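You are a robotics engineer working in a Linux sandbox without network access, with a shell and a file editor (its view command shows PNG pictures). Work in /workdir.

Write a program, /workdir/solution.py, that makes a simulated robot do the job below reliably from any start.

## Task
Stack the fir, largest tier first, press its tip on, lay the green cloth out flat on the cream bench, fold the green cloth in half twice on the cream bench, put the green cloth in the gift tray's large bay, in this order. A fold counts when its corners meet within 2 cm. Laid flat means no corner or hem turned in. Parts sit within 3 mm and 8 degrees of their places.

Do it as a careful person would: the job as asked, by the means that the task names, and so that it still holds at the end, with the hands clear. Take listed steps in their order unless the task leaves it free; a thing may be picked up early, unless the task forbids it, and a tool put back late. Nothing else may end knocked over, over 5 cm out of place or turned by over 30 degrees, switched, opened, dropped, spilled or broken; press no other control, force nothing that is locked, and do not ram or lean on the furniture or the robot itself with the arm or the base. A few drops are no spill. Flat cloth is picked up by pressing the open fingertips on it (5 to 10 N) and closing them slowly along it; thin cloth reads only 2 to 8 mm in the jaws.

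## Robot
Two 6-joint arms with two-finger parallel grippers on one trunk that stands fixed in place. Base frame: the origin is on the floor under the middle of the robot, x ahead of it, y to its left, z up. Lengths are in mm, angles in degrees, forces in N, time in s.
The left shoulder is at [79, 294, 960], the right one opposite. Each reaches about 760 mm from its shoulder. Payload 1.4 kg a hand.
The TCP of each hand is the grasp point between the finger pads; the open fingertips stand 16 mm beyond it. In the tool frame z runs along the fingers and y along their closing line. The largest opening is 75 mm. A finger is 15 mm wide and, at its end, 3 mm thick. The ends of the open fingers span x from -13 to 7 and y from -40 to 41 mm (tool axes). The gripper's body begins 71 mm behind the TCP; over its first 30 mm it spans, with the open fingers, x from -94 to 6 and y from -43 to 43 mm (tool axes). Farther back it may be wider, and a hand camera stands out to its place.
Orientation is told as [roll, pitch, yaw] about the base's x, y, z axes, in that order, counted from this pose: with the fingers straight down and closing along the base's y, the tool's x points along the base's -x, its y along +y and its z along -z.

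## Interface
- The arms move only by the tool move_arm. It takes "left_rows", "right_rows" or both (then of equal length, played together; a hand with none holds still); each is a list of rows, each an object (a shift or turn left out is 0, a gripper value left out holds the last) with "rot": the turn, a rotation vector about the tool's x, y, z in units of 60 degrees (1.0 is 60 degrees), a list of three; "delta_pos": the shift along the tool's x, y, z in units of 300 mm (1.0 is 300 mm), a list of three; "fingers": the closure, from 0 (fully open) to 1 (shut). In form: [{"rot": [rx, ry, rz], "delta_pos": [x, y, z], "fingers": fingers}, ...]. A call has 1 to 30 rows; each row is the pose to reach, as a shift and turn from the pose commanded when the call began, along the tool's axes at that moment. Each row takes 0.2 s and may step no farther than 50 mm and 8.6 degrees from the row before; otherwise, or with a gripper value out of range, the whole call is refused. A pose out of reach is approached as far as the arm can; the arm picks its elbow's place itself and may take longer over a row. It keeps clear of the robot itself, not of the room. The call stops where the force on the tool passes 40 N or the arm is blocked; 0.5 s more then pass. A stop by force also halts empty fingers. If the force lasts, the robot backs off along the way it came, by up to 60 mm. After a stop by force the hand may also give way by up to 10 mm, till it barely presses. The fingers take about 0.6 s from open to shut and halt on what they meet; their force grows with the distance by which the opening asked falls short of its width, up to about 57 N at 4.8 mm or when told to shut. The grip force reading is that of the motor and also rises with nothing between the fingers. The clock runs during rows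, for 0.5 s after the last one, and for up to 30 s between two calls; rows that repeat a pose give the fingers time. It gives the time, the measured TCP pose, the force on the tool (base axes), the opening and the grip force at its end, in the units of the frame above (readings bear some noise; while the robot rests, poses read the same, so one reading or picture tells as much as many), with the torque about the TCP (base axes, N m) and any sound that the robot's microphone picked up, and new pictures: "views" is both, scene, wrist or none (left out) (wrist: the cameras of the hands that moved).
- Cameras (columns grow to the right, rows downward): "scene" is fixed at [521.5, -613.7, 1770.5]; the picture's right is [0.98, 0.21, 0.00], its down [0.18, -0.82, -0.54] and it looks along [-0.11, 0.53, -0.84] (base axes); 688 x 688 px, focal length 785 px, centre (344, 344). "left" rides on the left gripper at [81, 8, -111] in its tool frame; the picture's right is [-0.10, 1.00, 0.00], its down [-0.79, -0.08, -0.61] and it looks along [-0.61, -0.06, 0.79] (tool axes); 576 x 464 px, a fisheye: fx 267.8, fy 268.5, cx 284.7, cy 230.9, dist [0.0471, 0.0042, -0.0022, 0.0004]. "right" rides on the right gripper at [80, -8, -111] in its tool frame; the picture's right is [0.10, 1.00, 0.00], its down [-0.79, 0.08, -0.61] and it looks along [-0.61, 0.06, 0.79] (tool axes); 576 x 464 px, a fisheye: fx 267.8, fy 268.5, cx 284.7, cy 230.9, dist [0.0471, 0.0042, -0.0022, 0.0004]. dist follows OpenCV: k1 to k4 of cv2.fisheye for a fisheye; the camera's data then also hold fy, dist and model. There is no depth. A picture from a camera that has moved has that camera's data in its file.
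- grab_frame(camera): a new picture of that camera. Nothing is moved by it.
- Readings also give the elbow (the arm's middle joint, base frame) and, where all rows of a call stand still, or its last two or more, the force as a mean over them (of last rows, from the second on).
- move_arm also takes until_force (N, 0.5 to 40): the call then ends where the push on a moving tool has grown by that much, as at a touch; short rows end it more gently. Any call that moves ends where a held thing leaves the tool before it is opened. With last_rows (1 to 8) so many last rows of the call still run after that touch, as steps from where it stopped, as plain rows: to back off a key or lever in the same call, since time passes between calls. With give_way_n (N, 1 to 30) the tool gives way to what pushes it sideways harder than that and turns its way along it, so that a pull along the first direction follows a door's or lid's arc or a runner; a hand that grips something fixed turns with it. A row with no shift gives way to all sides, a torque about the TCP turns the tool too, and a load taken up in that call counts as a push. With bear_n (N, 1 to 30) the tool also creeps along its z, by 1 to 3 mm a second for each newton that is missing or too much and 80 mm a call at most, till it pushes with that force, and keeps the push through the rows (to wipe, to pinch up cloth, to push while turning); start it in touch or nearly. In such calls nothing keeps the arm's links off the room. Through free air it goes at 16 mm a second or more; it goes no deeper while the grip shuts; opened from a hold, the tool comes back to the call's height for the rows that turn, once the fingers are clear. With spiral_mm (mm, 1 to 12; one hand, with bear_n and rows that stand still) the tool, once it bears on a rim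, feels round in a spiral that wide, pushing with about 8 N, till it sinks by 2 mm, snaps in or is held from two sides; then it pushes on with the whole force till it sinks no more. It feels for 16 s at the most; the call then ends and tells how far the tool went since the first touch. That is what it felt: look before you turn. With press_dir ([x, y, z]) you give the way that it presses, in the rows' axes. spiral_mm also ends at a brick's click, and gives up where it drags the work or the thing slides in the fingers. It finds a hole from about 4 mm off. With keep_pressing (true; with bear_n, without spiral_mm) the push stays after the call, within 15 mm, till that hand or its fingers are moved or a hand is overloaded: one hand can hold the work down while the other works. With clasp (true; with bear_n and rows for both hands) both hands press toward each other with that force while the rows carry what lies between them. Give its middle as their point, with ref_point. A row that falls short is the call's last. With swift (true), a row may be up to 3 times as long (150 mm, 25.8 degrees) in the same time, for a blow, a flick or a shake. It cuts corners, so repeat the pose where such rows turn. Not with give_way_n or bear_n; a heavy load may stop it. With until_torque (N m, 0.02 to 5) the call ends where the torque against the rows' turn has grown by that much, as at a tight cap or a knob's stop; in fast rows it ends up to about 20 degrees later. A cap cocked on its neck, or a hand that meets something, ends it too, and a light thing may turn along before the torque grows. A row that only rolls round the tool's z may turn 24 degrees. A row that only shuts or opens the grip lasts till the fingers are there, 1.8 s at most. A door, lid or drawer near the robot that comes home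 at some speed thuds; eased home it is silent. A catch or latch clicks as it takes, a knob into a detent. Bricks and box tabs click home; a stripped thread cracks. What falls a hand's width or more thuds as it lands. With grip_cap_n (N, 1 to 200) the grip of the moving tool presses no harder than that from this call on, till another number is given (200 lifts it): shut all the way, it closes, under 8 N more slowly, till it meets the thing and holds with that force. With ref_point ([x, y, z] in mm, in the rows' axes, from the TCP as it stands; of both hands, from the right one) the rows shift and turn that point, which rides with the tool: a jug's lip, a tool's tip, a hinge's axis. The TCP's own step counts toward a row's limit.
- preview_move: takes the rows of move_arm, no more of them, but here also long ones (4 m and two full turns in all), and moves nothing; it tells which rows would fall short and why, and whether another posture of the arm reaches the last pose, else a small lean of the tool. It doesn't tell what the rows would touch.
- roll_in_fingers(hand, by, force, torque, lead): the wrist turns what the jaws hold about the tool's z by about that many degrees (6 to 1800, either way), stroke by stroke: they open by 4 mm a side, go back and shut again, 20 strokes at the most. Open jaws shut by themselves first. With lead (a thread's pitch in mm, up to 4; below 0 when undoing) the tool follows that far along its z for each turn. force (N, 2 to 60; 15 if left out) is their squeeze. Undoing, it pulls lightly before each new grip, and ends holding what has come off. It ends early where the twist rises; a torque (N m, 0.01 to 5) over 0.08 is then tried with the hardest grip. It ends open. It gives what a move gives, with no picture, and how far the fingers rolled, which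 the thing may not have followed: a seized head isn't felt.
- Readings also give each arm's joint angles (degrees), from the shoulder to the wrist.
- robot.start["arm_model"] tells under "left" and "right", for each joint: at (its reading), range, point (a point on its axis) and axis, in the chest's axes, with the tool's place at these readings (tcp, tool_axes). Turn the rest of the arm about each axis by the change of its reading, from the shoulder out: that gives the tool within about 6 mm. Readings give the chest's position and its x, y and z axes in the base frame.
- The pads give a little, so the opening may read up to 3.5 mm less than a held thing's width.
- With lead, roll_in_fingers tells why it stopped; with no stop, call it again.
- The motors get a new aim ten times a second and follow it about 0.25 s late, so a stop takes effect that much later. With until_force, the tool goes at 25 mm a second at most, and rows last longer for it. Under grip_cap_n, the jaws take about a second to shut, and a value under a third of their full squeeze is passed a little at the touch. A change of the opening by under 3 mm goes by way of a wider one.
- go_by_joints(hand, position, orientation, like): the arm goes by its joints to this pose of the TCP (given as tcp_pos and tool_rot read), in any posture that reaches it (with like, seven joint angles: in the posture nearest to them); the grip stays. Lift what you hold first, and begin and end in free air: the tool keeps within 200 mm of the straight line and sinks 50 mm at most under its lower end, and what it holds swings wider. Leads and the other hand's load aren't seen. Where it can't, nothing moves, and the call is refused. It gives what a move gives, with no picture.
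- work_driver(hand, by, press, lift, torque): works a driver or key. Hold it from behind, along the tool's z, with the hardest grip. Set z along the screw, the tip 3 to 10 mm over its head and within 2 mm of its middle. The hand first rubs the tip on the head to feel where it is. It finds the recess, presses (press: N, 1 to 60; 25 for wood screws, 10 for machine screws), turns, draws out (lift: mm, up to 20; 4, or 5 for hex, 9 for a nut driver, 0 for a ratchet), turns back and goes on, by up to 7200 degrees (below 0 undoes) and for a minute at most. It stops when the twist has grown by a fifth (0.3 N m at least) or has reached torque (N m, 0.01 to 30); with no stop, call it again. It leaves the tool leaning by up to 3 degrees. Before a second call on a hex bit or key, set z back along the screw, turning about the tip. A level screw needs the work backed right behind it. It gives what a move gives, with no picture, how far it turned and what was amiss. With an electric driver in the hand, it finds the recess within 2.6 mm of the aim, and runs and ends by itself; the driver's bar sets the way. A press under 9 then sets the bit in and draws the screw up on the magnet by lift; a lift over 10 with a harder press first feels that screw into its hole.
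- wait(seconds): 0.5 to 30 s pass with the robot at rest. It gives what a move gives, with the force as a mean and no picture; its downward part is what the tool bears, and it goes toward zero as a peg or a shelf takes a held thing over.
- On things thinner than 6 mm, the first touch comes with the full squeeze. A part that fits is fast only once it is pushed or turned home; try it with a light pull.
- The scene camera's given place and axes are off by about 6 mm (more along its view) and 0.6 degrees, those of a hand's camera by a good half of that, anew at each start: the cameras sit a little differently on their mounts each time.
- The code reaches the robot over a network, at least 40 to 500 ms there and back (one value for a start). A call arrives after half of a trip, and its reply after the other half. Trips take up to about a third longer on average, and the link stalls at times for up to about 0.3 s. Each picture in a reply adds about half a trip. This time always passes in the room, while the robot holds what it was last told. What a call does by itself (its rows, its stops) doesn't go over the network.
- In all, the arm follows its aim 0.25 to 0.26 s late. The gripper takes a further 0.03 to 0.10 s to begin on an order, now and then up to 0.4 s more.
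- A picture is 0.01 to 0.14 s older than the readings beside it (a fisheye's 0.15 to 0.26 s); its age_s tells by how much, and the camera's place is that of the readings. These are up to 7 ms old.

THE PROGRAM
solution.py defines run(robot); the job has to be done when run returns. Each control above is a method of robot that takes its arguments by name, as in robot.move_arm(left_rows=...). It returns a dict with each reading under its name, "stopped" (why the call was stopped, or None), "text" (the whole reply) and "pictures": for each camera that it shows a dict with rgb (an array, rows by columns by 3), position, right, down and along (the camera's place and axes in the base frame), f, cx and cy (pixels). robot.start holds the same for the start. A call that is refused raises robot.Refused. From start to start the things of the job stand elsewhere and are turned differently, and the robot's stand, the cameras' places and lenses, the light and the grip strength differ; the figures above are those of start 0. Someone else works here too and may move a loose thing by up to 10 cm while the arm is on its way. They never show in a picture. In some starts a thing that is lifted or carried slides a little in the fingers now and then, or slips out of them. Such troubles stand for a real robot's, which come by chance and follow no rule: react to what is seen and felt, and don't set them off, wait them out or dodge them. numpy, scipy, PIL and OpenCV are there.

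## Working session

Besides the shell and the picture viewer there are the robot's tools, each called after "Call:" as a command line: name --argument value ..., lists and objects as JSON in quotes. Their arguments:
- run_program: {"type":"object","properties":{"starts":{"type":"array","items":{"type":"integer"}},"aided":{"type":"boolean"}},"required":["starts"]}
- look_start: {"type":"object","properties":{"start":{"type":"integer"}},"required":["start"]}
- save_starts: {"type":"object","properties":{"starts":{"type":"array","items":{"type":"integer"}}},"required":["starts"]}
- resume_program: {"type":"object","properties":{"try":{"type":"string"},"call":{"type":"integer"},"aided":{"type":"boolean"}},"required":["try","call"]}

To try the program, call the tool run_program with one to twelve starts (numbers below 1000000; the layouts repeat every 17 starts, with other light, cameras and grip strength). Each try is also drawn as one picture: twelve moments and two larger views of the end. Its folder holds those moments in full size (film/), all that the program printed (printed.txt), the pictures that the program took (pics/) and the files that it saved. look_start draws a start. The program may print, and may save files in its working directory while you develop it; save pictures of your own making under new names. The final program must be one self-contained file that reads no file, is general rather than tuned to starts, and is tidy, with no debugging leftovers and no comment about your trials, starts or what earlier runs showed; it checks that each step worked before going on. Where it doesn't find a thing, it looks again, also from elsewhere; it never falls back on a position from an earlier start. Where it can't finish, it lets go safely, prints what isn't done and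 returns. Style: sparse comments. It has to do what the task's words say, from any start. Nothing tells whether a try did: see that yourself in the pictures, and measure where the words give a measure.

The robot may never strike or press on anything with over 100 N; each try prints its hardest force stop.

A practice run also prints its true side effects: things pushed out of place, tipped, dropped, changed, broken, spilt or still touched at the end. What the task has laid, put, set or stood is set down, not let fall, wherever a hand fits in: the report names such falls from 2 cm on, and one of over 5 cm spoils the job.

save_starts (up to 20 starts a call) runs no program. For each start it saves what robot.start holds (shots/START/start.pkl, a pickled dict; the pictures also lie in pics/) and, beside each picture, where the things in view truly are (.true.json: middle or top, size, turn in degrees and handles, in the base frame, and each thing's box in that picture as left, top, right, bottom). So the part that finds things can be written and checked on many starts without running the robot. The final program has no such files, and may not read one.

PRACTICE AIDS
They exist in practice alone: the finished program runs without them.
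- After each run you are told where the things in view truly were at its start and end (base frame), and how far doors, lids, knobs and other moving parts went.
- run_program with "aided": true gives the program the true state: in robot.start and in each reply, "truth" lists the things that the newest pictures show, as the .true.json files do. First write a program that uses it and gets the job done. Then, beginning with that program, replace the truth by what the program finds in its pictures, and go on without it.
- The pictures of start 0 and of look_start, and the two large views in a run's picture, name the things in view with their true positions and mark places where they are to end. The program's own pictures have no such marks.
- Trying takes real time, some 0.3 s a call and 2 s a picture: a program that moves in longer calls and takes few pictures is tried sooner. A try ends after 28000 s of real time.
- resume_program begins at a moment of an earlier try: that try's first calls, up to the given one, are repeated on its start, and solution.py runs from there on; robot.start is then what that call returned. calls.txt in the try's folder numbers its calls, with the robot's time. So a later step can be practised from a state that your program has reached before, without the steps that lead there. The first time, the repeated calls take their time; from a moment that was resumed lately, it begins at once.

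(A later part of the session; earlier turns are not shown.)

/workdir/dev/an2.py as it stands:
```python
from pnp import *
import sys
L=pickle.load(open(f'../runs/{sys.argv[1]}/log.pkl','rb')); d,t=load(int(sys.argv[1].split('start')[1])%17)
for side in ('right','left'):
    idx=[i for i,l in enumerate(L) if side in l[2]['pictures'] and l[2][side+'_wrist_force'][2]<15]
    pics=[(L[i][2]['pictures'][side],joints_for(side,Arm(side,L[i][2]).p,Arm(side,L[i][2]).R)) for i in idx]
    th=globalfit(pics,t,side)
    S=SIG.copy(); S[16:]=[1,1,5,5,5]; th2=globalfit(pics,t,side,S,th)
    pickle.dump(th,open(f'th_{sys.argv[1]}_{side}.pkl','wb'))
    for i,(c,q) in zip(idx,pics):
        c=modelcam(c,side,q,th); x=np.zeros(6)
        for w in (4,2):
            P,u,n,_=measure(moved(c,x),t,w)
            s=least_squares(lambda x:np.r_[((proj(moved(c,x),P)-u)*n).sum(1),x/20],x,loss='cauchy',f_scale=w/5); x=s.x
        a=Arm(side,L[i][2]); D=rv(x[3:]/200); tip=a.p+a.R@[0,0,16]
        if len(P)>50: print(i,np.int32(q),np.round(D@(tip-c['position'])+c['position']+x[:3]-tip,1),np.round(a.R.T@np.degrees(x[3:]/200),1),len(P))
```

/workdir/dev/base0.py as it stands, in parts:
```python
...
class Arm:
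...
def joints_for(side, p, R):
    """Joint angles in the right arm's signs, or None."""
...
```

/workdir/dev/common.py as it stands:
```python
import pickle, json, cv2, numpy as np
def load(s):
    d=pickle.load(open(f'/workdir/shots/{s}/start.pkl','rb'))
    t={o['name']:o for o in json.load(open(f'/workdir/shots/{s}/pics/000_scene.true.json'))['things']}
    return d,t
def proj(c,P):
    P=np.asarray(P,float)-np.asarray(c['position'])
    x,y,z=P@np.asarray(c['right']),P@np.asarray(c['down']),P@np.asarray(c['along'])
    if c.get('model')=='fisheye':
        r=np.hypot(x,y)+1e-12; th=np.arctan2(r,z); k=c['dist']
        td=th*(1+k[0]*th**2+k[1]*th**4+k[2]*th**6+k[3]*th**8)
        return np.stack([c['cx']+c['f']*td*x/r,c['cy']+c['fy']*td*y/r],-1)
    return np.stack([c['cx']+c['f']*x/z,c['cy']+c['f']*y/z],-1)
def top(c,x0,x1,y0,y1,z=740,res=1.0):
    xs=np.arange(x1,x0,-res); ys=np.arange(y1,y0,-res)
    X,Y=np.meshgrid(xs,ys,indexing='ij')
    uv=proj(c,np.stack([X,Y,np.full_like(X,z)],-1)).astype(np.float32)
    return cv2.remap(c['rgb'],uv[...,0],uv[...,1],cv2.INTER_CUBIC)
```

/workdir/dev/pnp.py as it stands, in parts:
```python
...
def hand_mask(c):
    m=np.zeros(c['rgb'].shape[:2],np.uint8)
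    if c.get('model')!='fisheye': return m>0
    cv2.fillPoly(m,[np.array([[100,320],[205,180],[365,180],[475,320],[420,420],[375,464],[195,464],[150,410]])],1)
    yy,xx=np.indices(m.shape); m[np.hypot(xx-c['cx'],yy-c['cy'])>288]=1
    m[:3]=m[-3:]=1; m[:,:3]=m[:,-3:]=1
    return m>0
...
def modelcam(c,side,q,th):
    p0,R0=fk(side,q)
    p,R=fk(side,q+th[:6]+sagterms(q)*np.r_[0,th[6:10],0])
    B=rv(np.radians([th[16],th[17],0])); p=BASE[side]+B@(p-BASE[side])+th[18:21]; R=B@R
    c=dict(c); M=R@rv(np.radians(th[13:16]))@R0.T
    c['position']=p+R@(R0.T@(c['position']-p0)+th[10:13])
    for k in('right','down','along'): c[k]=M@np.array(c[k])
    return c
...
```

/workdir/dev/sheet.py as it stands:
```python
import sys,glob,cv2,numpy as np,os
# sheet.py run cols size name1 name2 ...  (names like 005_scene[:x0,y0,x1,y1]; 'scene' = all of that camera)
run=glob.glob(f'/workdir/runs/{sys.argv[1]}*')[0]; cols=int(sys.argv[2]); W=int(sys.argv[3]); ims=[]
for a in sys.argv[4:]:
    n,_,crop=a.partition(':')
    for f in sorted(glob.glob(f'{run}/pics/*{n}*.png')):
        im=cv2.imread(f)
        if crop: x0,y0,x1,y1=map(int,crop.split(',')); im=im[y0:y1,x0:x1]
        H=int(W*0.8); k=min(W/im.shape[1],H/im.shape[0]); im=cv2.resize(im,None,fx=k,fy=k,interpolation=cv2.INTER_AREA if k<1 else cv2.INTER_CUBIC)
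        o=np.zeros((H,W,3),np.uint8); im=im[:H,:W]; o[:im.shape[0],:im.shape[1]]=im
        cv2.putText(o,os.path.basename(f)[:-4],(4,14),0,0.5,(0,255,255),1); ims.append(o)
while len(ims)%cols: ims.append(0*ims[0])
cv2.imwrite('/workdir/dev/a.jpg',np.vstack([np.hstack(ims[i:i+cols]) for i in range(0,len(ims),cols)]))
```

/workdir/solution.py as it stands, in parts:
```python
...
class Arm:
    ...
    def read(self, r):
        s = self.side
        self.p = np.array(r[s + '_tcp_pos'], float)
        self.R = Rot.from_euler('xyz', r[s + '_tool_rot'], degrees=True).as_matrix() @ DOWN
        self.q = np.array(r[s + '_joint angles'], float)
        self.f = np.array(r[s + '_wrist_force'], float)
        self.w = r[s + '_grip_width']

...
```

View /workdir/dev/a.jpg

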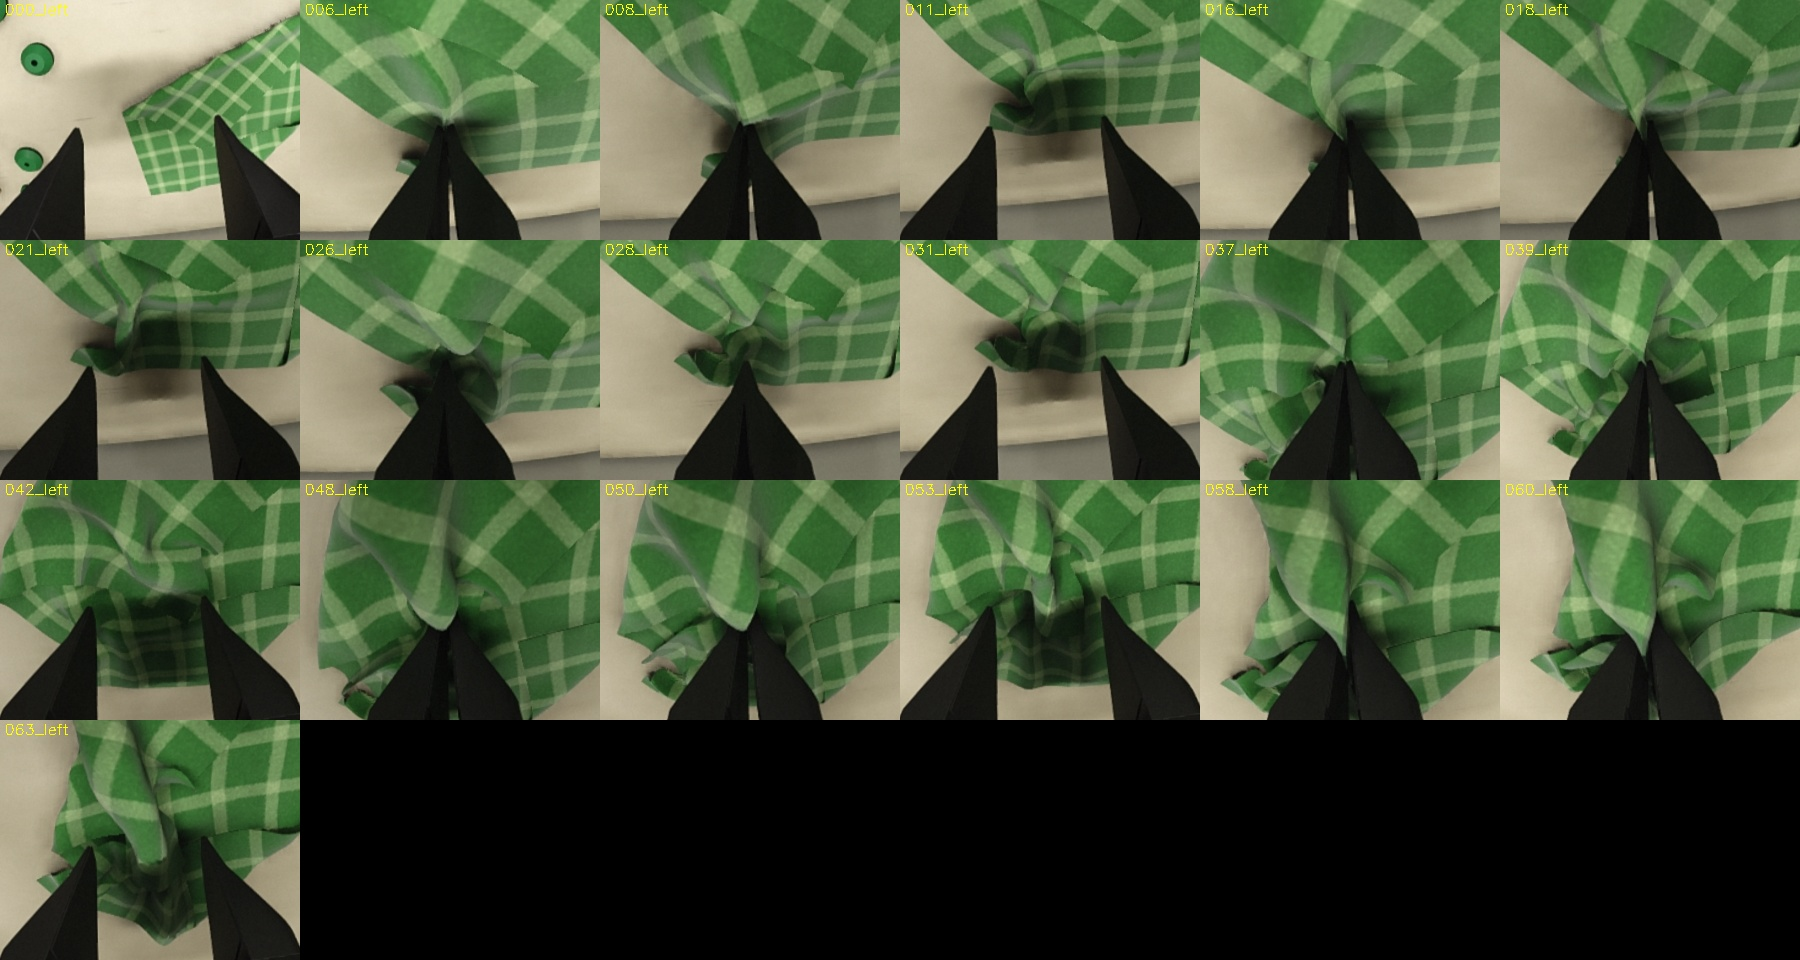

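```bash
cd /workdir
mkdir -p src; cat > src/a_geometry.py <<'EOF'
"""Stack the fir, then flatten and fold the cloth and pack it into the gift tray.

Lengths are in mm and angles in degrees. A hand's pose is the point between
its fingertips and its rotation matrix.
"""
import copy

import cv2
import numpy as np
from scipy.ndimage import map_coordinates
from scipy.spatial.transform import Rotation

BENCH_Z = 740.0
BENCH_SIZE = np.array([570.0, 890.0])
TRAY_SIZE = np.array([336.0, 236.0])
TRAY_RIM_Z = BENCH_Z + 30
TRAY_FLOOR_Z = BENCH_Z + 5
BAY_CENTRE = np.array([50.0, 0.0])
BAY_SIZE = 224.0

UP = np.array([0.0, 0.0, 1.0])
DOWN = np.diag([-1.0, 1.0, -1.0])


class Failed(Exception):
    """A step that could not be done."""


# ---------------------------------------------------------------- geometry

def norm(v):
    return np.linalg.norm(v, axis=-1)


def unit(v):
    v = np.asarray(v, float)
    return v / np.maximum(norm(v), 1e-9)[..., None]


def perp(v):
    return np.stack([-v[..., 1], v[..., 0]], -1)


def bearing(v):
    return np.degrees(np.arctan2(v[1], v[0]))


def heading(angle):
    return np.stack([np.cos(np.radians(angle)), np.sin(np.radians(angle))], -1)


def wrap(angle, period=360):
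    return (angle + period / 2) % period - period / 2


def at(xy, z):
    xy = np.asarray(xy, float)[..., :2]
    return np.concatenate([xy, np.broadcast_to(z, xy.shape[:-1])[..., None]], -1)


def turn(vector):
    return cv2.Rodrigues(np.radians(np.asarray(vector, float)))[0]


def turn_of(R):
    return Rotation.from_matrix(R).as_rotvec(degrees=True)


def attitude(yaw, lean):
    """Jaws level; with a positive lean the fingers point along the yaw."""
    return turn([0, 0, yaw]) @ turn([0, -lean, 0]) @ DOWN


def place(frame, points):
    """Points given in a planar frame (x, y, yaw), in the room."""
    points, u = np.asarray(points, float), heading(frame[2])
    return np.asarray(frame[:2]) + points[..., :1] * u + points[..., 1:2] * perp(u)


def local(frame, points):
    d, u = np.asarray(points, float)[..., :2] - frame[:2], heading(frame[2])
    return np.stack([d @ u, d @ perp(u)], -1)


def box(size):
    return np.array([[-1, -1], [1, -1], [1, 1], [-1, 1]]) * np.asarray(size) / 2


def along(a, b, step, margin=0.0):
    a, b = np.asarray(a, float), np.asarray(b, float)
    length = norm(b - a)
    return a + np.linspace(margin, length - margin, max(2, int(length / step)))[:, None] * unit(b - a)


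def sides(polygon, step, margin):
    """Points on a counter-clockwise polygon, with their inward normals."""
    points, inward = [], []
    for a, b in zip(polygon, np.roll(polygon, -1, 0)):
        points.append(along(a, b, step, margin))
        inward.append(np.tile(perp(unit(b - a)), (len(points[-1]), 1)))
    return np.vstack(points), np.vstack(inward)


EOF
cat > src/b_vision.py <<'EOF'
# ------------------------------------------------------------------ vision

class View:
    """A picture with its camera."""

    def __init__(self, picture):
        self.rgb = np.asarray(picture['rgb'], np.float32)
        self.t = np.array(picture['position'], float)
        self.R = np.array([picture[k] for k in ('right', 'down', 'along')], float).T
        self.f = np.array([picture['f'], picture.get('fy', picture['f'])])
        self.c = np.array([picture['cx'], picture['cy']])
        self.lens = picture.get('dist') if picture.get('model') == 'fisheye' else None
        soft = cv2.GaussianBlur(self.rgb, (0, 0), 0.7)
        self.red, self.grey = soft[..., 0], soft.mean(2)
        self.green = (soft[..., 1] - soft[..., 0]) / (soft[..., 1] + soft[..., 0] + 20)
        self.blind = np.ones(self.grey.shape, bool)
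        self.blind[2:-2, 2:-2] = False
        if self.lens is not None:
            v, u = np.indices(self.grey.shape)
            self.blind |= np.hypot(u - self.c[0], v - self.c[1]) > 1.07 * self.f[0]

    def posed(self, t, R):
        view = copy.copy(self)
        view.t, view.R = t, R
        return view

    def moved(self, twist, pivot):
        R = turn(twist[3:6])
        return self.posed(pivot + twist[:3] + R @ (self.t - pivot), R @ self.R)

    def bend(self, angle):
        return angle * (1 + sum(k * angle ** (2 * i + 2) for i, k in enumerate(self.lens)))

    def project(self, points):
        q = (np.asarray(points, float) - self.t) @ self.R
        if self.lens is None:
            return self.c + self.f * q[..., :2] / np.maximum(q[..., 2:], 1)
        angle = np.minimum(np.arctan2(norm(q[..., :2]), q[..., 2]), 1.6)
        return self.c + self.f * unit(q[..., :2]) * self.bend(angle)[..., None]

    def rays(self, pixels):
        q = (np.asarray(pixels, float) - self.c) / self.f
        if self.lens is not None:
            angles = np.linspace(0, 1.5, 300)
            q = unit(q) * np.tan(np.interp(norm(q), self.bend(angles), angles))[..., None]
        return unit(at(q, 1.0)) @ self.R.T

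    def cast(self, pixels, z):
        rays = self.rays(pixels)
        return (self.t + rays * ((z - self.t[2]) / np.minimum(rays[..., 2:], -1e-3)))[..., :2]

    def sample(self, image, points):
        return pick(image, self.project(points))

    def normals(self, points, inward):
        """Picture normals of level edges, toward the side that inward names."""
        pixels = self.project(points)
        n = perp(unit(self.project(points + at(perp(inward), 0.0)) - pixels))
        return n * np.sign(((self.project(points + at(inward, 0.0)) - pixels) * n).sum(1))[:, None]


def pick(image, pixels):
    where = [pixels[..., 1], pixels[..., 0]]
    if image.dtype == bool:
        return map_coordinates(image.view(np.uint8), where, order=0, mode='nearest') > 0
    return map_coordinates(image, where, order=1, mode='nearest')


def grid(low, high, step):
    return np.stack(np.meshgrid(*(np.arange(a, b, step) for a, b in zip(low, high)), indexing='ij'), -1)


def scan_edges(image, blind, pixels, normals, reach, contrast):
    """Rising edges along each normal: their offsets and their weights from 0 to 1."""
    s = np.arange(-np.ceil(reach) - 2, np.ceil(reach) + 2.1, 0.5)
    line = pixels[:, None] + s[:, None] * normals[:, None]
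    profile = sum(pick(image, line + k * perp(normals)[:, None]) for k in (-1, 0, 1)) / 3
    hidden = pick(blind, line)
    rise = profile[:, 4:] - profile[:, :-4]
    a, b, c = rise[:, :-2], rise[:, 1:-1], rise[:, 2:]
    peak = (b >= a) & (b > c) & (b > contrast / 3) & ~hidden[:, :-6] & ~hidden[:, 6:]
    offsets = s[3:-3] + 0.25 * np.clip((a - c) / np.minimum(a - 2 * b + c, -1e-9), -1, 1)
    return offsets, peak * np.minimum(b / contrast, 1)


def fit_edges(image, blind, draw, cov, contrast, noise=1.0):
    """Fit a model's outline to a picture, starting from zero parameters with covariance cov.

    draw(x) gives the outline's pixels and its normals toward the brighter side.
    Returns x, the information that the picture gave, and which points were matched.
    """
    def linearise(x):
        pixels, normals = draw(x)
        steps = [((draw(x + e)[0] - pixels) * normals).sum(1) for e in np.eye(len(x)) * 0.05]
        return pixels, normals, np.array(steps).T / 0.05

    rng = np.random.default_rng(0)
    prior = np.linalg.inv(cov)
    x, spread = np.zeros(len(cov)), 1.5 * cov
    for _ in range(12):
        pixels, normals, J = linearise(x)
        shown = ~pick(blind, pixels)
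        if shown.sum() < 4:
            return x, np.zeros_like(cov), np.zeros(len(pixels), bool)
        width = np.median(np.sqrt(((J @ spread) * J).sum(1))[shown])
        if width < 0.8:
            break
        offsets, weights = scan_edges(image, blind, pixels, normals, min(4 * width + 3, 80), contrast)
        blur = max(2.0, 0.8 * width)
        score = cv2.GaussianBlur(weights, (2 * int(3 * blur) + 1, 1), blur) * blur * 2.5
        score = np.pad(np.minimum(score, 1), ((0, 0), (1, 1)))
        tries = rng.multivariate_normal(np.zeros(len(x)), spread, 1500)
        index = np.clip(np.rint(2 * tries @ J.T).astype(int) + score.shape[1] // 2, 0, score.shape[1] - 1)
        merit = score[np.arange(len(J)), index].sum(1) - 0.15 * (((x + tries) @ prior) * (x + tries)).sum(1)
        best = tries[np.argsort(merit)[-60:]]
        x, spread = x + best.mean(0), 0.9 * np.atleast_2d(np.cov(best.T)) + 0.12 * spread
    for reach in (3.0, 2.0, 1.5, 1.2):
        pixels, normals, J = linearise(x)
        offsets, weights = scan_edges(image, blind, pixels, normals, 1.5 * reach, contrast)
        weights = weights * np.exp(-(offsets / reach) ** 2)
        rows, nearest = np.arange(len(J)), weights.argmax(1)
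        offset, weight = offsets[rows, nearest], weights[rows, nearest]
        info = J.T @ (J * weight[:, None]) / noise ** 2
        x = x + np.linalg.solve(info + prior, J.T @ (weight * offset) / noise ** 2 - prior @ x)
    return x, info, weight > 0.2


def tray_walls(step):
    """Points on the middle of the tray's walls and divider, with their normals."""
    points, normals = sides(box(TRAY_SIZE - 6), step, 10)
    x = BAY_CENTRE[0] - BAY_SIZE / 2 - 3
    divider = along([x, -BAY_SIZE / 2], [x, BAY_SIZE / 2], step, 8)
    return np.vstack([points, divider]), np.vstack([normals, np.tile([1.0, 0.0], (len(divider), 1))])


def room_edges(bench, tray, eye):
    """The bench's edges and those of the tray's rim that face the eye (given in the tray's frame)."""
    points, inward = sides(box(BENCH_SIZE), 16, 10)
    walls, normals = tray_walls(10)
    normals = normals * np.where(((walls - eye) * normals).sum(1) > 0, 1, -1)[:, None]
    return (np.vstack([at(place(bench, points), BENCH_Z), at(place(tray, walls - 3 * normals), TRAY_RIM_Z)]),
            np.vstack([place([0, 0, bench[2]], inward), place([0, 0, tray[2]], normals)]))


def search_outline(view, points, bright, z, yaws):
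    """The planar frame at which an outline, brighter toward its normals, fits best."""
    step, low = 2.0, np.array([0.0, -800.0])
    room = at(grid(low, [1100, 800], step), z)
    plan = cv2.GaussianBlur(np.log(view.sample(view.grey, room) + 15), (0, 0), 0.8)
    slope = np.stack(np.gradient(plan), -1) * ~view.sample(view.blind, room)[..., None]
    slope = (slope / (norm(slope)[..., None] + 0.04)).astype(np.float32)
    found = []
    for yaw in yaws:
        cells = np.rint(place([0, 0, yaw], points) / step).astype(int)
        corner = cells.min(0)
        pattern = np.zeros((*(cells.max(0) - corner + 1), 2), np.float32)
        pattern[tuple((cells - corner).T)] = place([0, 0, yaw], bright)
        _, score, _, spot = cv2.minMaxLoc(cv2.matchTemplate(slope, pattern, cv2.TM_CCORR))
        found.append((score, *(low + (np.array(spot[::-1]) - corner) * step), yaw))
    return np.array(max(found)[1:])


def search_tray(view):
    walls, normals = tray_walls(3)
    return search_outline(view, np.vstack([walls - 3 * normals, walls + 3 * normals]),
                          np.vstack([normals, -normals]), TRAY_RIM_Z, np.arange(-30, 30.1, 1.5))


def find_room(view):
    """The scene camera's corrected pose and the frames of the bench and the tray, or None."""
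    points, inward = sides(box(BENCH_SIZE), 4, 10)
    bench = search_outline(view, np.vstack([points + k * inward for k in range(-8, 9, 2)]),
                           np.tile(inward, (9, 1)), BENCH_Z, np.arange(-10, 10.1, 1.0))
    tray = search_tray(view)
    eye = local(tray, view.t)

    def draw(x):
        trial = view.moved(x, view.t)
        edge, bright = room_edges(bench + x[6:9], tray + x[9:], eye)
        return trial.project(edge), trial.normals(edge, bright)

    cov = np.diag(np.square([7, 7, 7, 0.5, 0.5, 0.5, 12, 12, 0.6, 12, 12, 0.8]))
    cov[:3, :3] += 15 ** 2 * np.outer(view.R[:, 2], view.R[:, 2])
    # The searches have already put both middles on the right pixels.
    def middles(x):
        return view.moved(x, view.t).project([at(bench + x[6:9], BENCH_Z), at(tray + x[9:], TRAY_RIM_Z)]).ravel()
    J = np.array([middles(e) - middles(0 * e) for e in np.eye(12)]).T / np.array([[5], [5], [1.5], [1.5]])
    cov = np.linalg.inv(np.linalg.inv(cov) + J.T @ J)
    x, _, matched = fit_edges(view.grey, view.blind, draw, cov, 25)
    if matched[-len(tray_walls(10)[0]):].mean() < 0.4 or matched.mean() < 0.4:
        return None
    return view.moved(x, view.t), bench + x[6:9], tray + x[9:]


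EOF
cat > dev/lib.py <<'EOF'
import glob,pickle,json,sys,time
for _f in sorted(glob.glob('/workdir/src/[a-y]_*.py')): exec(compile(open(_f).read(),_f,'exec'))
np.set_printoptions(precision=1, suppress=True, linewidth=200)
def load(s):
    d=pickle.load(open(f'/workdir/shots/{s}/start.pkl','rb'))
    t={o['name']:o for o in json.load(open(f'/workdir/shots/{s}/pics/000_scene.true.json'))['things']}
    return d,t
def rundir(n): return glob.glob(f'/workdir/runs/{int(n):03d}_*')[0]
def loadlog(n): return pickle.load(open(rundir(n)+'/log.pkl','rb'))
def show(view,pts=(),scale=2,crop=None,gamma=1):
    im=cv2.resize((255*(view.rgb[...,::-1]/255)**gamma).astype(np.uint8),None,fx=scale,fy=scale,interpolation=cv2.INTER_CUBIC)
    for k,P in enumerate(pts):
        P=np.atleast_2d(P)
        for q in (view.project(P) if P.shape[-1]==3 else P): cv2.circle(im,tuple(np.int32((q+0.5)*scale)),1,[(0,0,255),(255,0,255),(0,255,255),(255,255,0)][k%4],-1)
    if crop is not None: x0,y0,x1,y1=[int(scale*int(c)) for c in crop]; im=im[y0:y1,x0:x1]
    return im
def sheet(ims,cols,name='a'):
    H=max(i.shape[0] for i in ims); W=max(i.shape[1] for i in ims)
    ims=[cv2.copyMakeBorder(i,0,H-i.shape[0],0,W-i.shape[1],0) for i in ims]
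    while len(ims)%cols: ims.append(0*ims[0])
    cv2.imwrite(f'/workdir/dev/{name}.jpg',np.vstack([np.hstack(ims[i:i+cols]) for i in range(0,len(ims),cols)]))
EOF
cd dev; cat > t_room.py <<'EOF'
from lib import *
for s in range(17):
    d,t=load(s); v=View(d['pictures']['scene']); t0=time.time()
    r=find_room(v)
    if r is None: print(s,'none'); continue
    w,b,g=r; tb=np.array([*t['cream bench']['top'][:2],0])
    print(s,'bench err',b-tb,'tray rel err',local(b,g)-[-75,-295],round(g[2]-b[2],1),'cam',(w.t-v.t)@v.R,turn_of(w.R@v.R.T),round(time.time()-t0,1))
EOF
python3 t_room.py
```

```text
0 bench err [-9.8 -3.2  0.6] tray rel err [1.6 3.4] -0.2 cam [-1.1  3.5 14.6] [ 0.2 -0.1  0.1] 2.7
1 bench err [  8.3 -19.   -0.5] tray rel err [-2.   4.3] -0.1 cam [-1.2 -4.7  3.5] [-0.5  0.  -0.1] 2.7
2 bench err [ 9.  -6.1 -0.4] tray rel err [2.3 3.2] -0.1 cam [-1.3  2.6 -9.2] [ 0.2  0.  -0. ] 2.7
3 bench err [-19.8   1.3   0.5] tray rel err [3.6 3.2] -0.1 cam [-1.3  8.7 21. ] [ 0.5 -0.2  0.2] 2.3
4 bench err [-14.5   4.5  -0.7] tray rel err [1.7 3.7] 0.2 cam [1.5 5.  4.2] [-0.4 -0.  -0.1] 2.2
5 bench err [-4.9 -3.   0.4] tray rel err [1.  1.7] -0.1 cam [2.3 2.1 3.1] [-0.1 -0.1  0.1] 2.7
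6 bench err [-2.7 -8.4 -0.4] tray rel err [-1.   4.5] -0.1 cam [-0.9 -6.6 -6.3] [-0.6  0.2 -0.1] 3.3
7 bench err [10.9 -2.5  0.9] tray rel err [1.9 1.6] 0.1 cam [-3.6  7.9 22.4] [-0.3  0.7  0. ] 2.6
8 bench err [9.  8.6 0.3] tray rel err [ -7.9 -16.1] 0.1 cam [  0.2  -8.2 -14.8] [0.3 0.6 0.3] 2.9
9 bench err [-9.4 -2.2  0.4] tray rel err [4.7 4.6] 0.1 cam [ 2.2 -7.2 -5.2] [-0.7  0.3  0.1] 2.8
10 bench err [-3.4  7.   0.7] tray rel err [1.4 3.1] 0.1 cam [ 5.5  8.7 13. ] [-1.  -0.3  0.2] 2.0
11 bench err [-6.1 -0.2 -0.6] tray rel err [4.9 4. ] 0.1 cam [ 1.2 -2.4  9.6] [-0.5  0.3 -0.1] 2.2
12 bench err [ 4.9  3.2 -0.2] tray rel err [1.4 3.6] -0.0 cam [-1.4  9.8  7.2] [-0.7  0.6 -0.3] 2.1
13 bench err [-4.6 -1.6 -0.3] tray rel err [1.8 3.8] 0.2 cam [-2.3  3.9 12.7] [-0.3  0.3 -0.3] 3.2
14 bench err [-12.2 -14.6  -0.2] tray rel err [4.9 4.7] 0.1 cam [-3.7 -4.2 -2.3] [-0.6 -0.3 -0.3] 3.1
15 bench err [10.4 -3.5 -0.6] tray rel err [2.5 3.6] 0.0 cam [-1.  -0.3  4.8] [-0.1 -0.  -0. ] 2.5
16 bench err [ 0.7 -3.3  0.5] tray rel err [1.1 3.7] 0.2 cam [-2.2 -0.8 11.5] [0.1 0.5 0.2] 2.3
```

```bash
cd /workdir/dev; cat > t.py <<'EOF'
from lib import *
ims=[]
for s,crop in ((14,(160,360,620,688)),(8,(50,220,510,640))):
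    d,t=load(s); v=View(d['pictures']['scene']); w,b,g=find_room(v)
    ims.append(show(w,[room_edges(b,g,local(g,w.t))[0]],2,crop))
sheet(ims,2)
EOF
python3 t.py
```

```text
(no output)
```

View /workdir/dev/a.jpg

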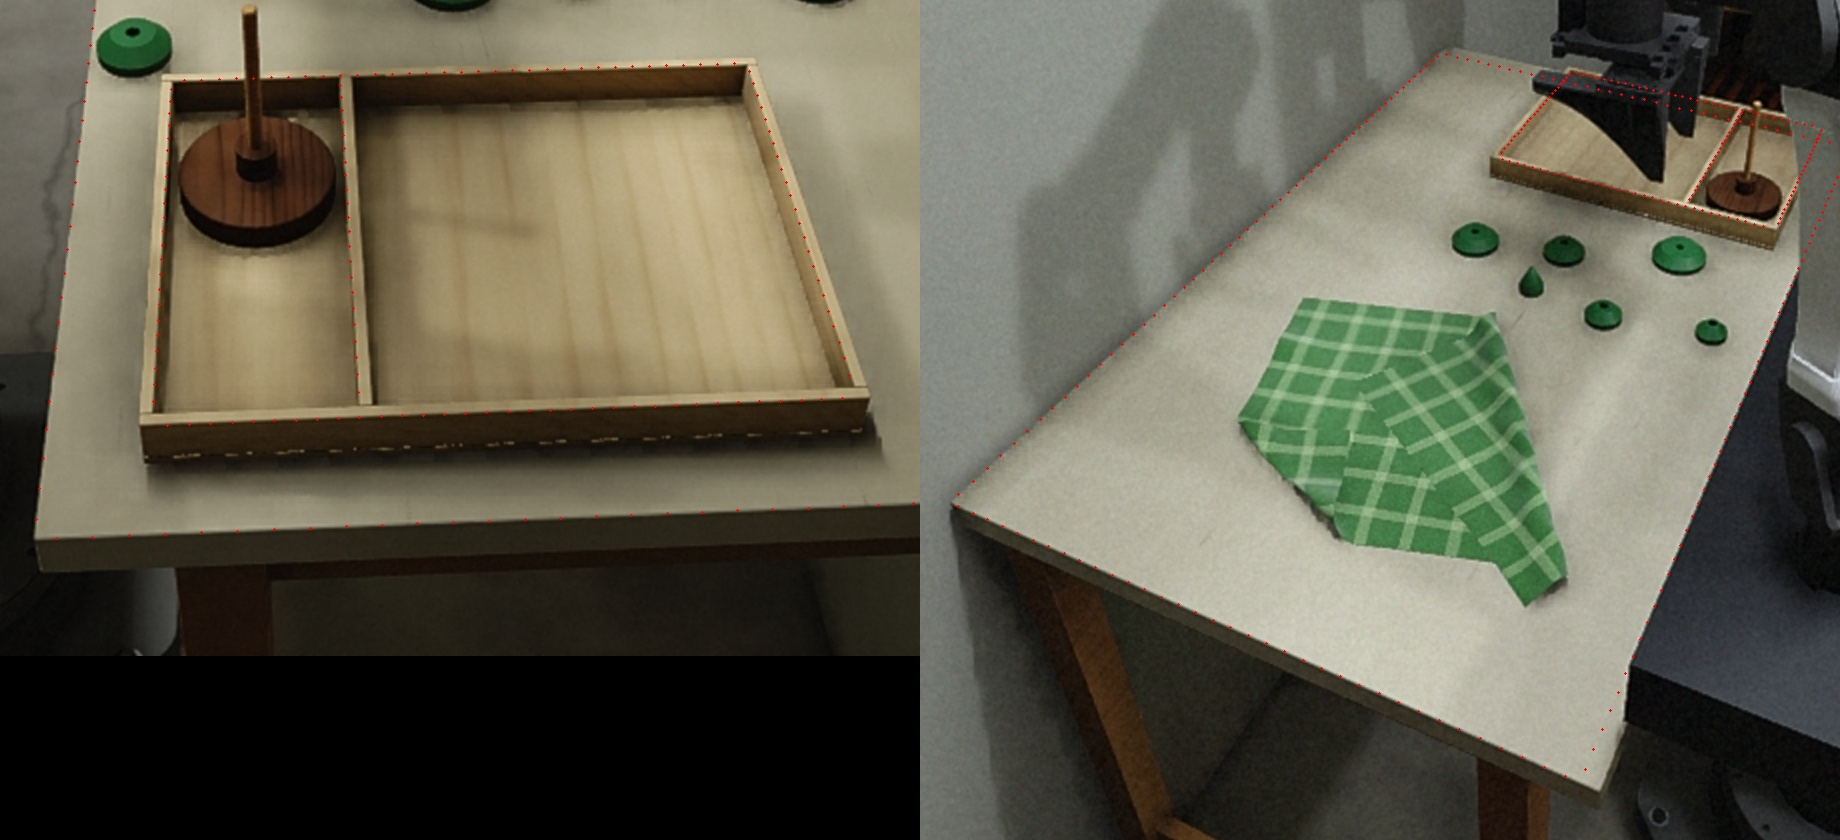

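```bash
cd /workdir/dev; sed -i 's/np.array(\[570.0, 890.0\])/np.array([580.0, 900.0])/' ../src/a_geometry.py; python3 t_room.py; sed -i 's/570,890/580,900/g' pnp.py; python3 an2.py 003_start0 | awk 'NR%2==1 || /med/'
cat > t.py <<'EOF'
from lib import *
def tri(obs):
    A=np.zeros((3,3));b=np.zeros(3)
    for s,uv in obs:
        v=View(load(s)[0]['pictures']['scene']); r=v.rays(np.array(uv,float)); M=np.eye(3)-np.outer(r,r); A+=M;b+=M@v.t
    return np.linalg.solve(A,b)
print('platform front-left',tri([(0,(266,95)),(8,(405,556)),(12,(590,419)),(10,(546,422))]),'front-right',tri([(1,(168,471)),(2,(136,431))]))
EOF
python3 t.py
```

```text
0 bench err [-4.4 -3.1  0.3] tray rel err [ 0.2 -0.2] -0.0 cam [-4.2 -0.3 -1.4] [ 0.1 -0.3 -0.1] 3.0
1 bench err [  5.  -12.1  -0.2] tray rel err [-0.2  0.1] -0.0 cam [ 0.1 -4.1 -1.7] [-0.4 -0.1  0.2] 2.5
2 bench err [ 4.1 -7.5 -0. ] tray rel err [0.2 0.3] -0.0 cam [ -1.5  -2.5 -36.8] [ 0.  -0.1  0.3] 2.6
3 bench err [-12.1  -0.1   0.4] tray rel err [ 0.4 -0.1] -0.0 cam [-5.9  2.4 -1. ] [ 0.2 -0.5  0. ] 2.7
4 bench err [-12.6   8.9  -0.8] tray rel err [1.8 0.3] 0.1 cam [  4.2  -0.8 -15.8] [-0.  -0.3 -0.1] 3.0
5 bench err [-25.6 -16.1   2.9] tray rel err [ 7.5 14.2] -2.8 cam [2.1 1.7 0.1] [-0.2 -0.3 -0.1] 2.7
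6 bench err [ 1.  -1.1 -0.1] tray rel err [-0.8 -0.4] 0.1 cam [-4.  -2.7 -7.7] [-0.4 -0.5  0.2] 2.6
7 bench err [13.3 -1.5  0.8] tray rel err [ 0.8 -0.6] -0.0 cam [-1.2  0.8  5. ] [0.  0.4 0. ] 2.4
8 bench err [ 1.  -0.3 -0. ] tray rel err [ 0.7 -0.6] -0.0 cam [ 0.1 -6.6 -2.5] [0.4 0.3 0.1] 2.5
9 bench err [-3.4  8.   0.5] tray rel err [-0.4 -0.1] 0.0 cam [ 0.3 -4.5 -2.3] [-0.4  0.1  0.1] 2.6
10 bench err [-4.2 12.4  0.3] tray rel err [ 2.1 -1. ] 0.2 cam [ 5.1  3.7 -7.5] [-0.5 -0.5 -0.2] 2.4
11 bench err [0.4 5.8 0. ] tray rel err [ 0.1 -0.1] -0.0 cam [-3.3 -4.8  1.7] [-0.5 -0.5  0.2] 2.2
12 bench err [7.7 6.5 0.1] tray rel err [ 1.5 -0.3] -0.0 cam [  0.5   3.7 -12.5] [-0.3  0.4 -0. ] 2.8
13 bench err [ 0.4  3.3 -0.1] tray rel err [1.4 0.2] -0.1 cam [ 1.6 -1.3 -7.7] [0.1 0.  0. ] 2.6
14 bench err [-9.7 -3.8  0.3] tray rel err [-0.3 -0. ] 0.0 cam [-3.7 -2.2  1. ] [-0.3 -0.5 -0. ] 2.8
15 bench err [10.7 -3.2 -0.5] tray rel err [-0.2  0.1] 0.0 cam [ -1.6  -5.  -11.3] [-0.3 -0.1  0. ] 2.4
16 bench err [0.9 1.  0.2] tray rel err [0.8 0.2] -0.1 cam [-2.1 -5.9 -9.6] [ 0.5  0.3 -0.1] 2.5
right med 0.6440925265529036 off [-1.3   0.4   2.17  0.94 -0.93  5.02] sag [ 0.01 -0.51  1.69  2.09] cam [-0.15 -0.55 -1.66 -0.21 -0.47  0.1 ] base [-0.   -0.    0.   -0.01 -0.  ]
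right med 0.3399939764400798 off [-0.28  0.89  0.49  0.92 -1.46  5.95] sag [ 0.03 -0.06  1.11 -0.71] cam [-1.81 -1.21 -1.05 -0.16 -0.3   0.1 ] base [-0.11 -1.25  4.47 -6.13  0.34]
0 [-28   4  92  82  90 -28] [ 3.9  0.9 -0.1] [-0.7 -0.7  0.1] 145
3 [ 36  34  75  78 105 -58] [-3.3  1.1 -0.7] [0.4 0.4 0.4] 104
6 [ 40  48  67  72 105 -58] [-2.1  1.  -0.6] [0.2 0.4 0.3] 92
8 [ 40  60  53  66 108 -89] [-1.2  3.4 -1.5] [-0.  -0.2 -0.2] 54
10 [24 52 65 22 90  0] [ 1.2  4.2 -1.1] [-0.7 -0.4 -0.4] 74
12 [ 1 36 88 57 72 79] [ 1.7 -0.5  2.1] [ 0.1 -0.1  0. ] 98
14 [17 24 74 80 89  0] [ 3.1 -0.5  1.2] [-0.2  0.4 -0.1] 143
16 [ 36  20  99  72 102 -43] [ 1.6 -0.5  1.9] [-0.2  0.3  0.3] 96
18 [ 47   4 118  56 107 -89] [-0.2 -0.6 -1. ] [ 0.1  0.  -0.2] 113
20 [ 37   0 124  56 108 -89] [ 0.3 -0.7 -1. ] [ 0.3 -0.  -0. ] 95
22 [ 38   7 115  56 108 -90] [-0.8 -0.5 -0.9] [ 0.4  0.  -0. ] 86
24 [ 47  -5 128  56 108 -90] [ 0.7 -1.2 -0.7] [ 0.   0.  -0.2] 112
26 [ 42  -1 115  65 108 -90] [-0.5 -1.4 -1.3] [ 0.1  0.  -0. ] 101
28 [38 57 32 80 90  0] [-2.   1.6 -0.3] [ 0.2  0.1 -0.4] 129
30 [38 65 47 66 89  0] [ 0.1 -0.8 -0.1] [0.4 0.4 0. ] 71
46 [38 66 46 67 90  0] [ 0.3 -0.8 -0.9] [0.4 0.4 0. ] 71
left med 0.5809177866659634 off [-0.71 -1.25 -0.63 -2.73 -1.79  0.18] sag [ 0.04  0.46 -1.01 -3.07] cam [ 4.39 -0.41 -2.02 -0.55 -0.43  0.04] base [ 0. -0. -0. -0. -0.]
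left med 0.3157868358373207 off [-0.28  1.58  0.17 -2.2  -2.14  0.63] sag [ 0.01 -0.1   0.58  0.1 ] cam [ 1.13  1.52  2.54 -0.1  -0.12 -0.02] base [ -0.07  -1.43 -10.77  -4.84   3.12]
0 [-17  15  89  74  89 -17] [-0.4 -1.8  0.2] [-0.2 -0.2  0.1] 125
50 [-38  42  52  84  89   0] [-0.8 -4.9 -1.2] [-0.7  0.4  0.1] 103
52 [-49  45  68  74  74  58] [-0.2 -6.1 -3.2] [-0.3  1.8 -0.4] 67
54 [-37  44  70  45  89   0] [ 0.4 -3.  -1.3] [-0.9  0.6  0.2] 57
56 [-53  46  79  54  72  89] [-0.8 -0.7 -2. ] [-0.1 -0.  -0.6] 67
58 [-39  26 107  46  90   0] [ 0.2 -2.9 -1.5] [-0.7  0.9  0. ] 62
61 [-5 32 81 66 90 60] [-0.6  0.7  1.1] [ 0.2  1.  -0.3] 67
platform front-left [162.8 432.7 851.5] front-right [ 172.8 -415.   835.7]
```

```bash
cd /workdir/dev; cat >> lib.py <<'EOF'
def trueview(s,pic=None):
    d,t=load(s); v=View(pic or d['pictures']['scene']); b=np.array([*t['cream bench']['top'][:2],0]); g=np.array([*t['gift tray']['centre'][:2],0])
    P,B=room_edges(b,g,local(g,v.t))
    def draw(x): w=v.moved(x,v.t); return w.project(P),w.normals(P,B)
    x,_,m=fit_edges(v.grey,v.blind,draw,np.diag(np.square([10,10,10,.5,.5,.5])),25)
    return v.moved(x,v.t)
EOF
cat > t.py <<'EOF'
from lib import *
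ims=[]
def boxpts(x,y,z,th): return np.vstack([along([x,-y,z],[x,y,z],12),along([x,y,z],[-100,y,z],12),along([x,-y,z],[-100,-y,z],12),along([x,y,z],[x,y,z-th],6),along([x,-y,z],[x,-y,z-th],6)])
for s,(u,v) in ((0,(230,130)),(8,(430,540)),(12,(590,400)),(1,(130,460)),(6,(170,480)),(9,(170,400))):
    w=trueview(s); ims.append(show(w,[boxpts(160,425,852,30)],3,(u-70,v-60,u+70,v+60),0.6))
sheet(ims,3)
EOF
python3 t.py
```

```text
(no output)
```

View /workdir/dev/a.jpg

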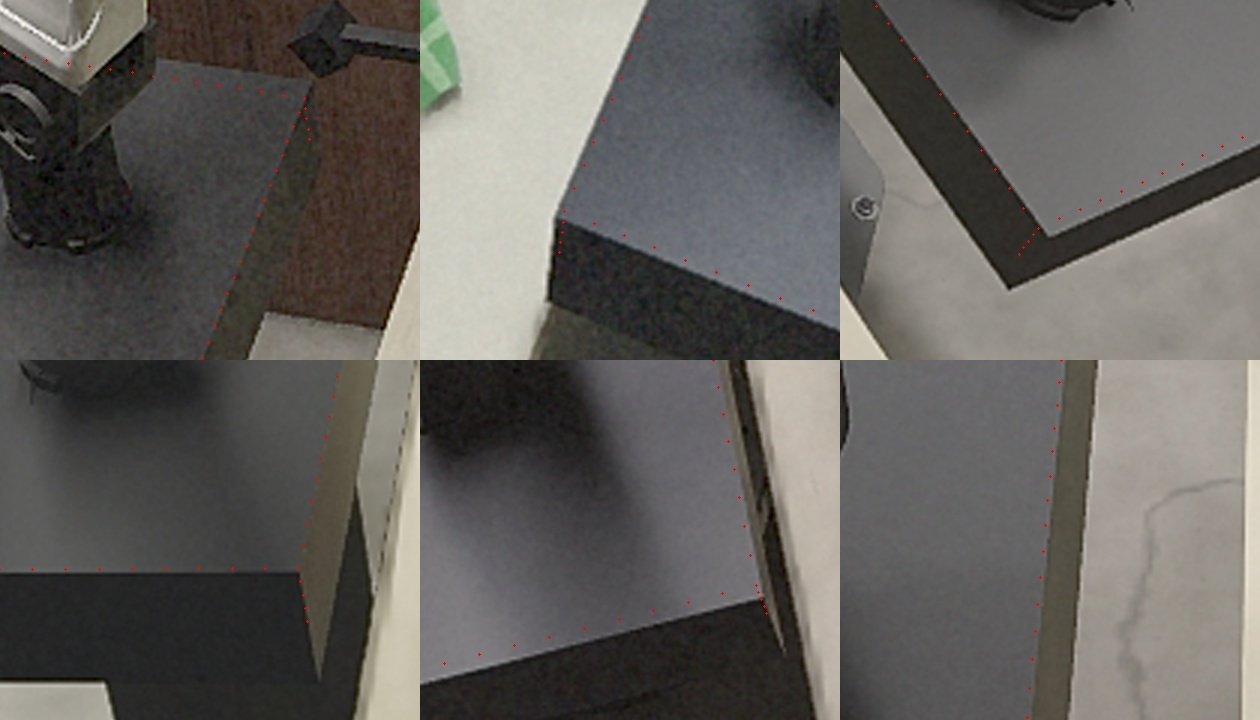

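```bash
cd /workdir/dev
cat > t.py <<'EOF'
from lib import *
import pnp
from scipy.optimize import least_squares
d,t=load(9); w=trueview(9); p=np.array(d['right_tcp_pos'])
for n,uv,y in [('tip',(279,250.5),-40),('tip',(290,250.5),-40),('web',(314,222.5),-40),('web',(349,202.5),-40),('web',(379,194),-40),('top',(270,192.5),-55),('cam',(174,120),-8),('camlow',(175,136),-15),('motor',(418,130),0),('motorlow',(359,166),0)]:
    r=w.rays(np.array(uv,float)); q=w.t+r*(p[1]+y-w.t[1])/r[1]; print(n,DOWN@(q-p),end='; ')
print()
# fingertips in wrist pictures
for side in('left','right'):
    out=[]
    for s in range(17):
        d,t=load(s); v=View(d['pictures'][side]); p=np.array(d[side+'_tcp_pos']); R=Rotation.from_euler('xyz',d[side+'_tool_rot'],degrees=True).as_matrix()@DOWN
        row=[]
        for sg in(-1,1):
            u=np.int32(v.project(p+R@[0,sg*39,16])); pt=cv2.resize(v.rgb[u[1]-14:u[1]+14,u[0]-14:u[0]+14].max(2),None,fx=4,fy=4)
            bg=np.percentile(pt[:20],10); m=pt<(bg+pt.min())/2
            n,lab=cv2.connectedComponents(m.astype(np.uint8)); m=lab==np.bincount(lab[-1][lab[-1]>0],minlength=1).argmax()
            yy,xx=np.nonzero(m); k=yy<=yy.min()+4; px=np.array([xx[k].mean(),yy.min()])/4-0.375+u-14
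            r=R.T@v.rays(px); o=R.T@(v.t-p); row.append((o+r*(16-o[2])/r[2])[:2] if bg>70 else [np.nan]*2)
        out.append(np.ravel(row))
    print(side,np.nanmedian(out,0),np.nanstd(out,0),np.isfinite(out).sum(0))
L=loadlog(3); d,t=load(0); th=pickle.load(open('th_003_start0_right.pkl','rb')); views={}
for i in list(range(2,32)):
    r=L[i][2]; a=pnp.Arm('right',r); v=View(pnp.modelcam(r['pictures']['right'],'right',pnp.joints_for('right',a.p,a.R),th)); v.blind|=pnp.hand_mask(r['pictures']['right'])
    b=np.array([507,55,0.]); g=np.array([432,-240,0.]); P,B=room_edges(b,g,local(g,v.t))
    def draw(x): w=v.moved(x,a.p); return w.project(P),w.normals(P,B)
    x,H,m=fit_edges(v.grey,v.blind,draw,np.diag(np.square([5,5,5,1,1,1])),25); views[i]=v.moved(x,a.p)
pickle.dump({i:(v.t,v.R) for i,v in views.items()},open('views3.pkl','wb'))
def ring(c,r,z,n=24): return at(np.array(c)+r*heading(np.arange(n)*360/n),z)
ims=[]
def add(i,c,prof,rad,sc):
    v=views[i]; P=[ring(c,r,z) for r,z in prof]; u=v.project(np.vstack(P)); u=(u.min(0)+u.max(0))/2; u=np.clip(u,rad,[576-rad,464-rad])
    ims.append(show(v,P,sc,(u[0]-rad,u[1]-rad,u[0]+rad,u[1]+rad),0.7))
foot=[(42,745),(42,759),(10,759),(10,775),(4,873)]
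add(4,(317,-190),foot,110,2); add(24,(317,-190),foot,55,4); add(10,(317,-190),foot,110,2); add(12,(317,-190),foot,110,2)
add(30,(359,57),[(22.5,740),(22.5,746),(13.5,757),(5,757)],44,5); add(30,(395,-84),[(16,740),(16,746),(7,757),(5,757),(5,740)],44,5); add(30,(454,-74),[(13,740),(13,750),(.1,771)],44,5); add(10,(607,-57),[(19,740),(19,746),(10,757),(5,757)],44,5)
sheet(ims,4)
EOF
python3 t.py
```

```text
tip [  6.49 -40.    10.73]; tip [ -4.11 -40.    11.38]; web [-28.13 -40.   -19.4 ]; web [-61.32 -40.   -39.63]; web [-89.27 -40.   -47.3 ]; top [ 11.13 -55.   -63.47]; cam [  92.69   -8.   -113.83]; camlow [  92.94  -15.   -101.84]; motor [-129.44   -0.    -89.71]; motorlow [-74.46  -0.   -54.53]; 
left [  4.4  -40.68   4.87  38.87] [1.96 2.64 1.72 2.3 ] [13 13 14 14]
right [  5.41 -40.74   6.11  39.61] [2.01 2.3  1.99 2.45] [12 12 11 11]
```

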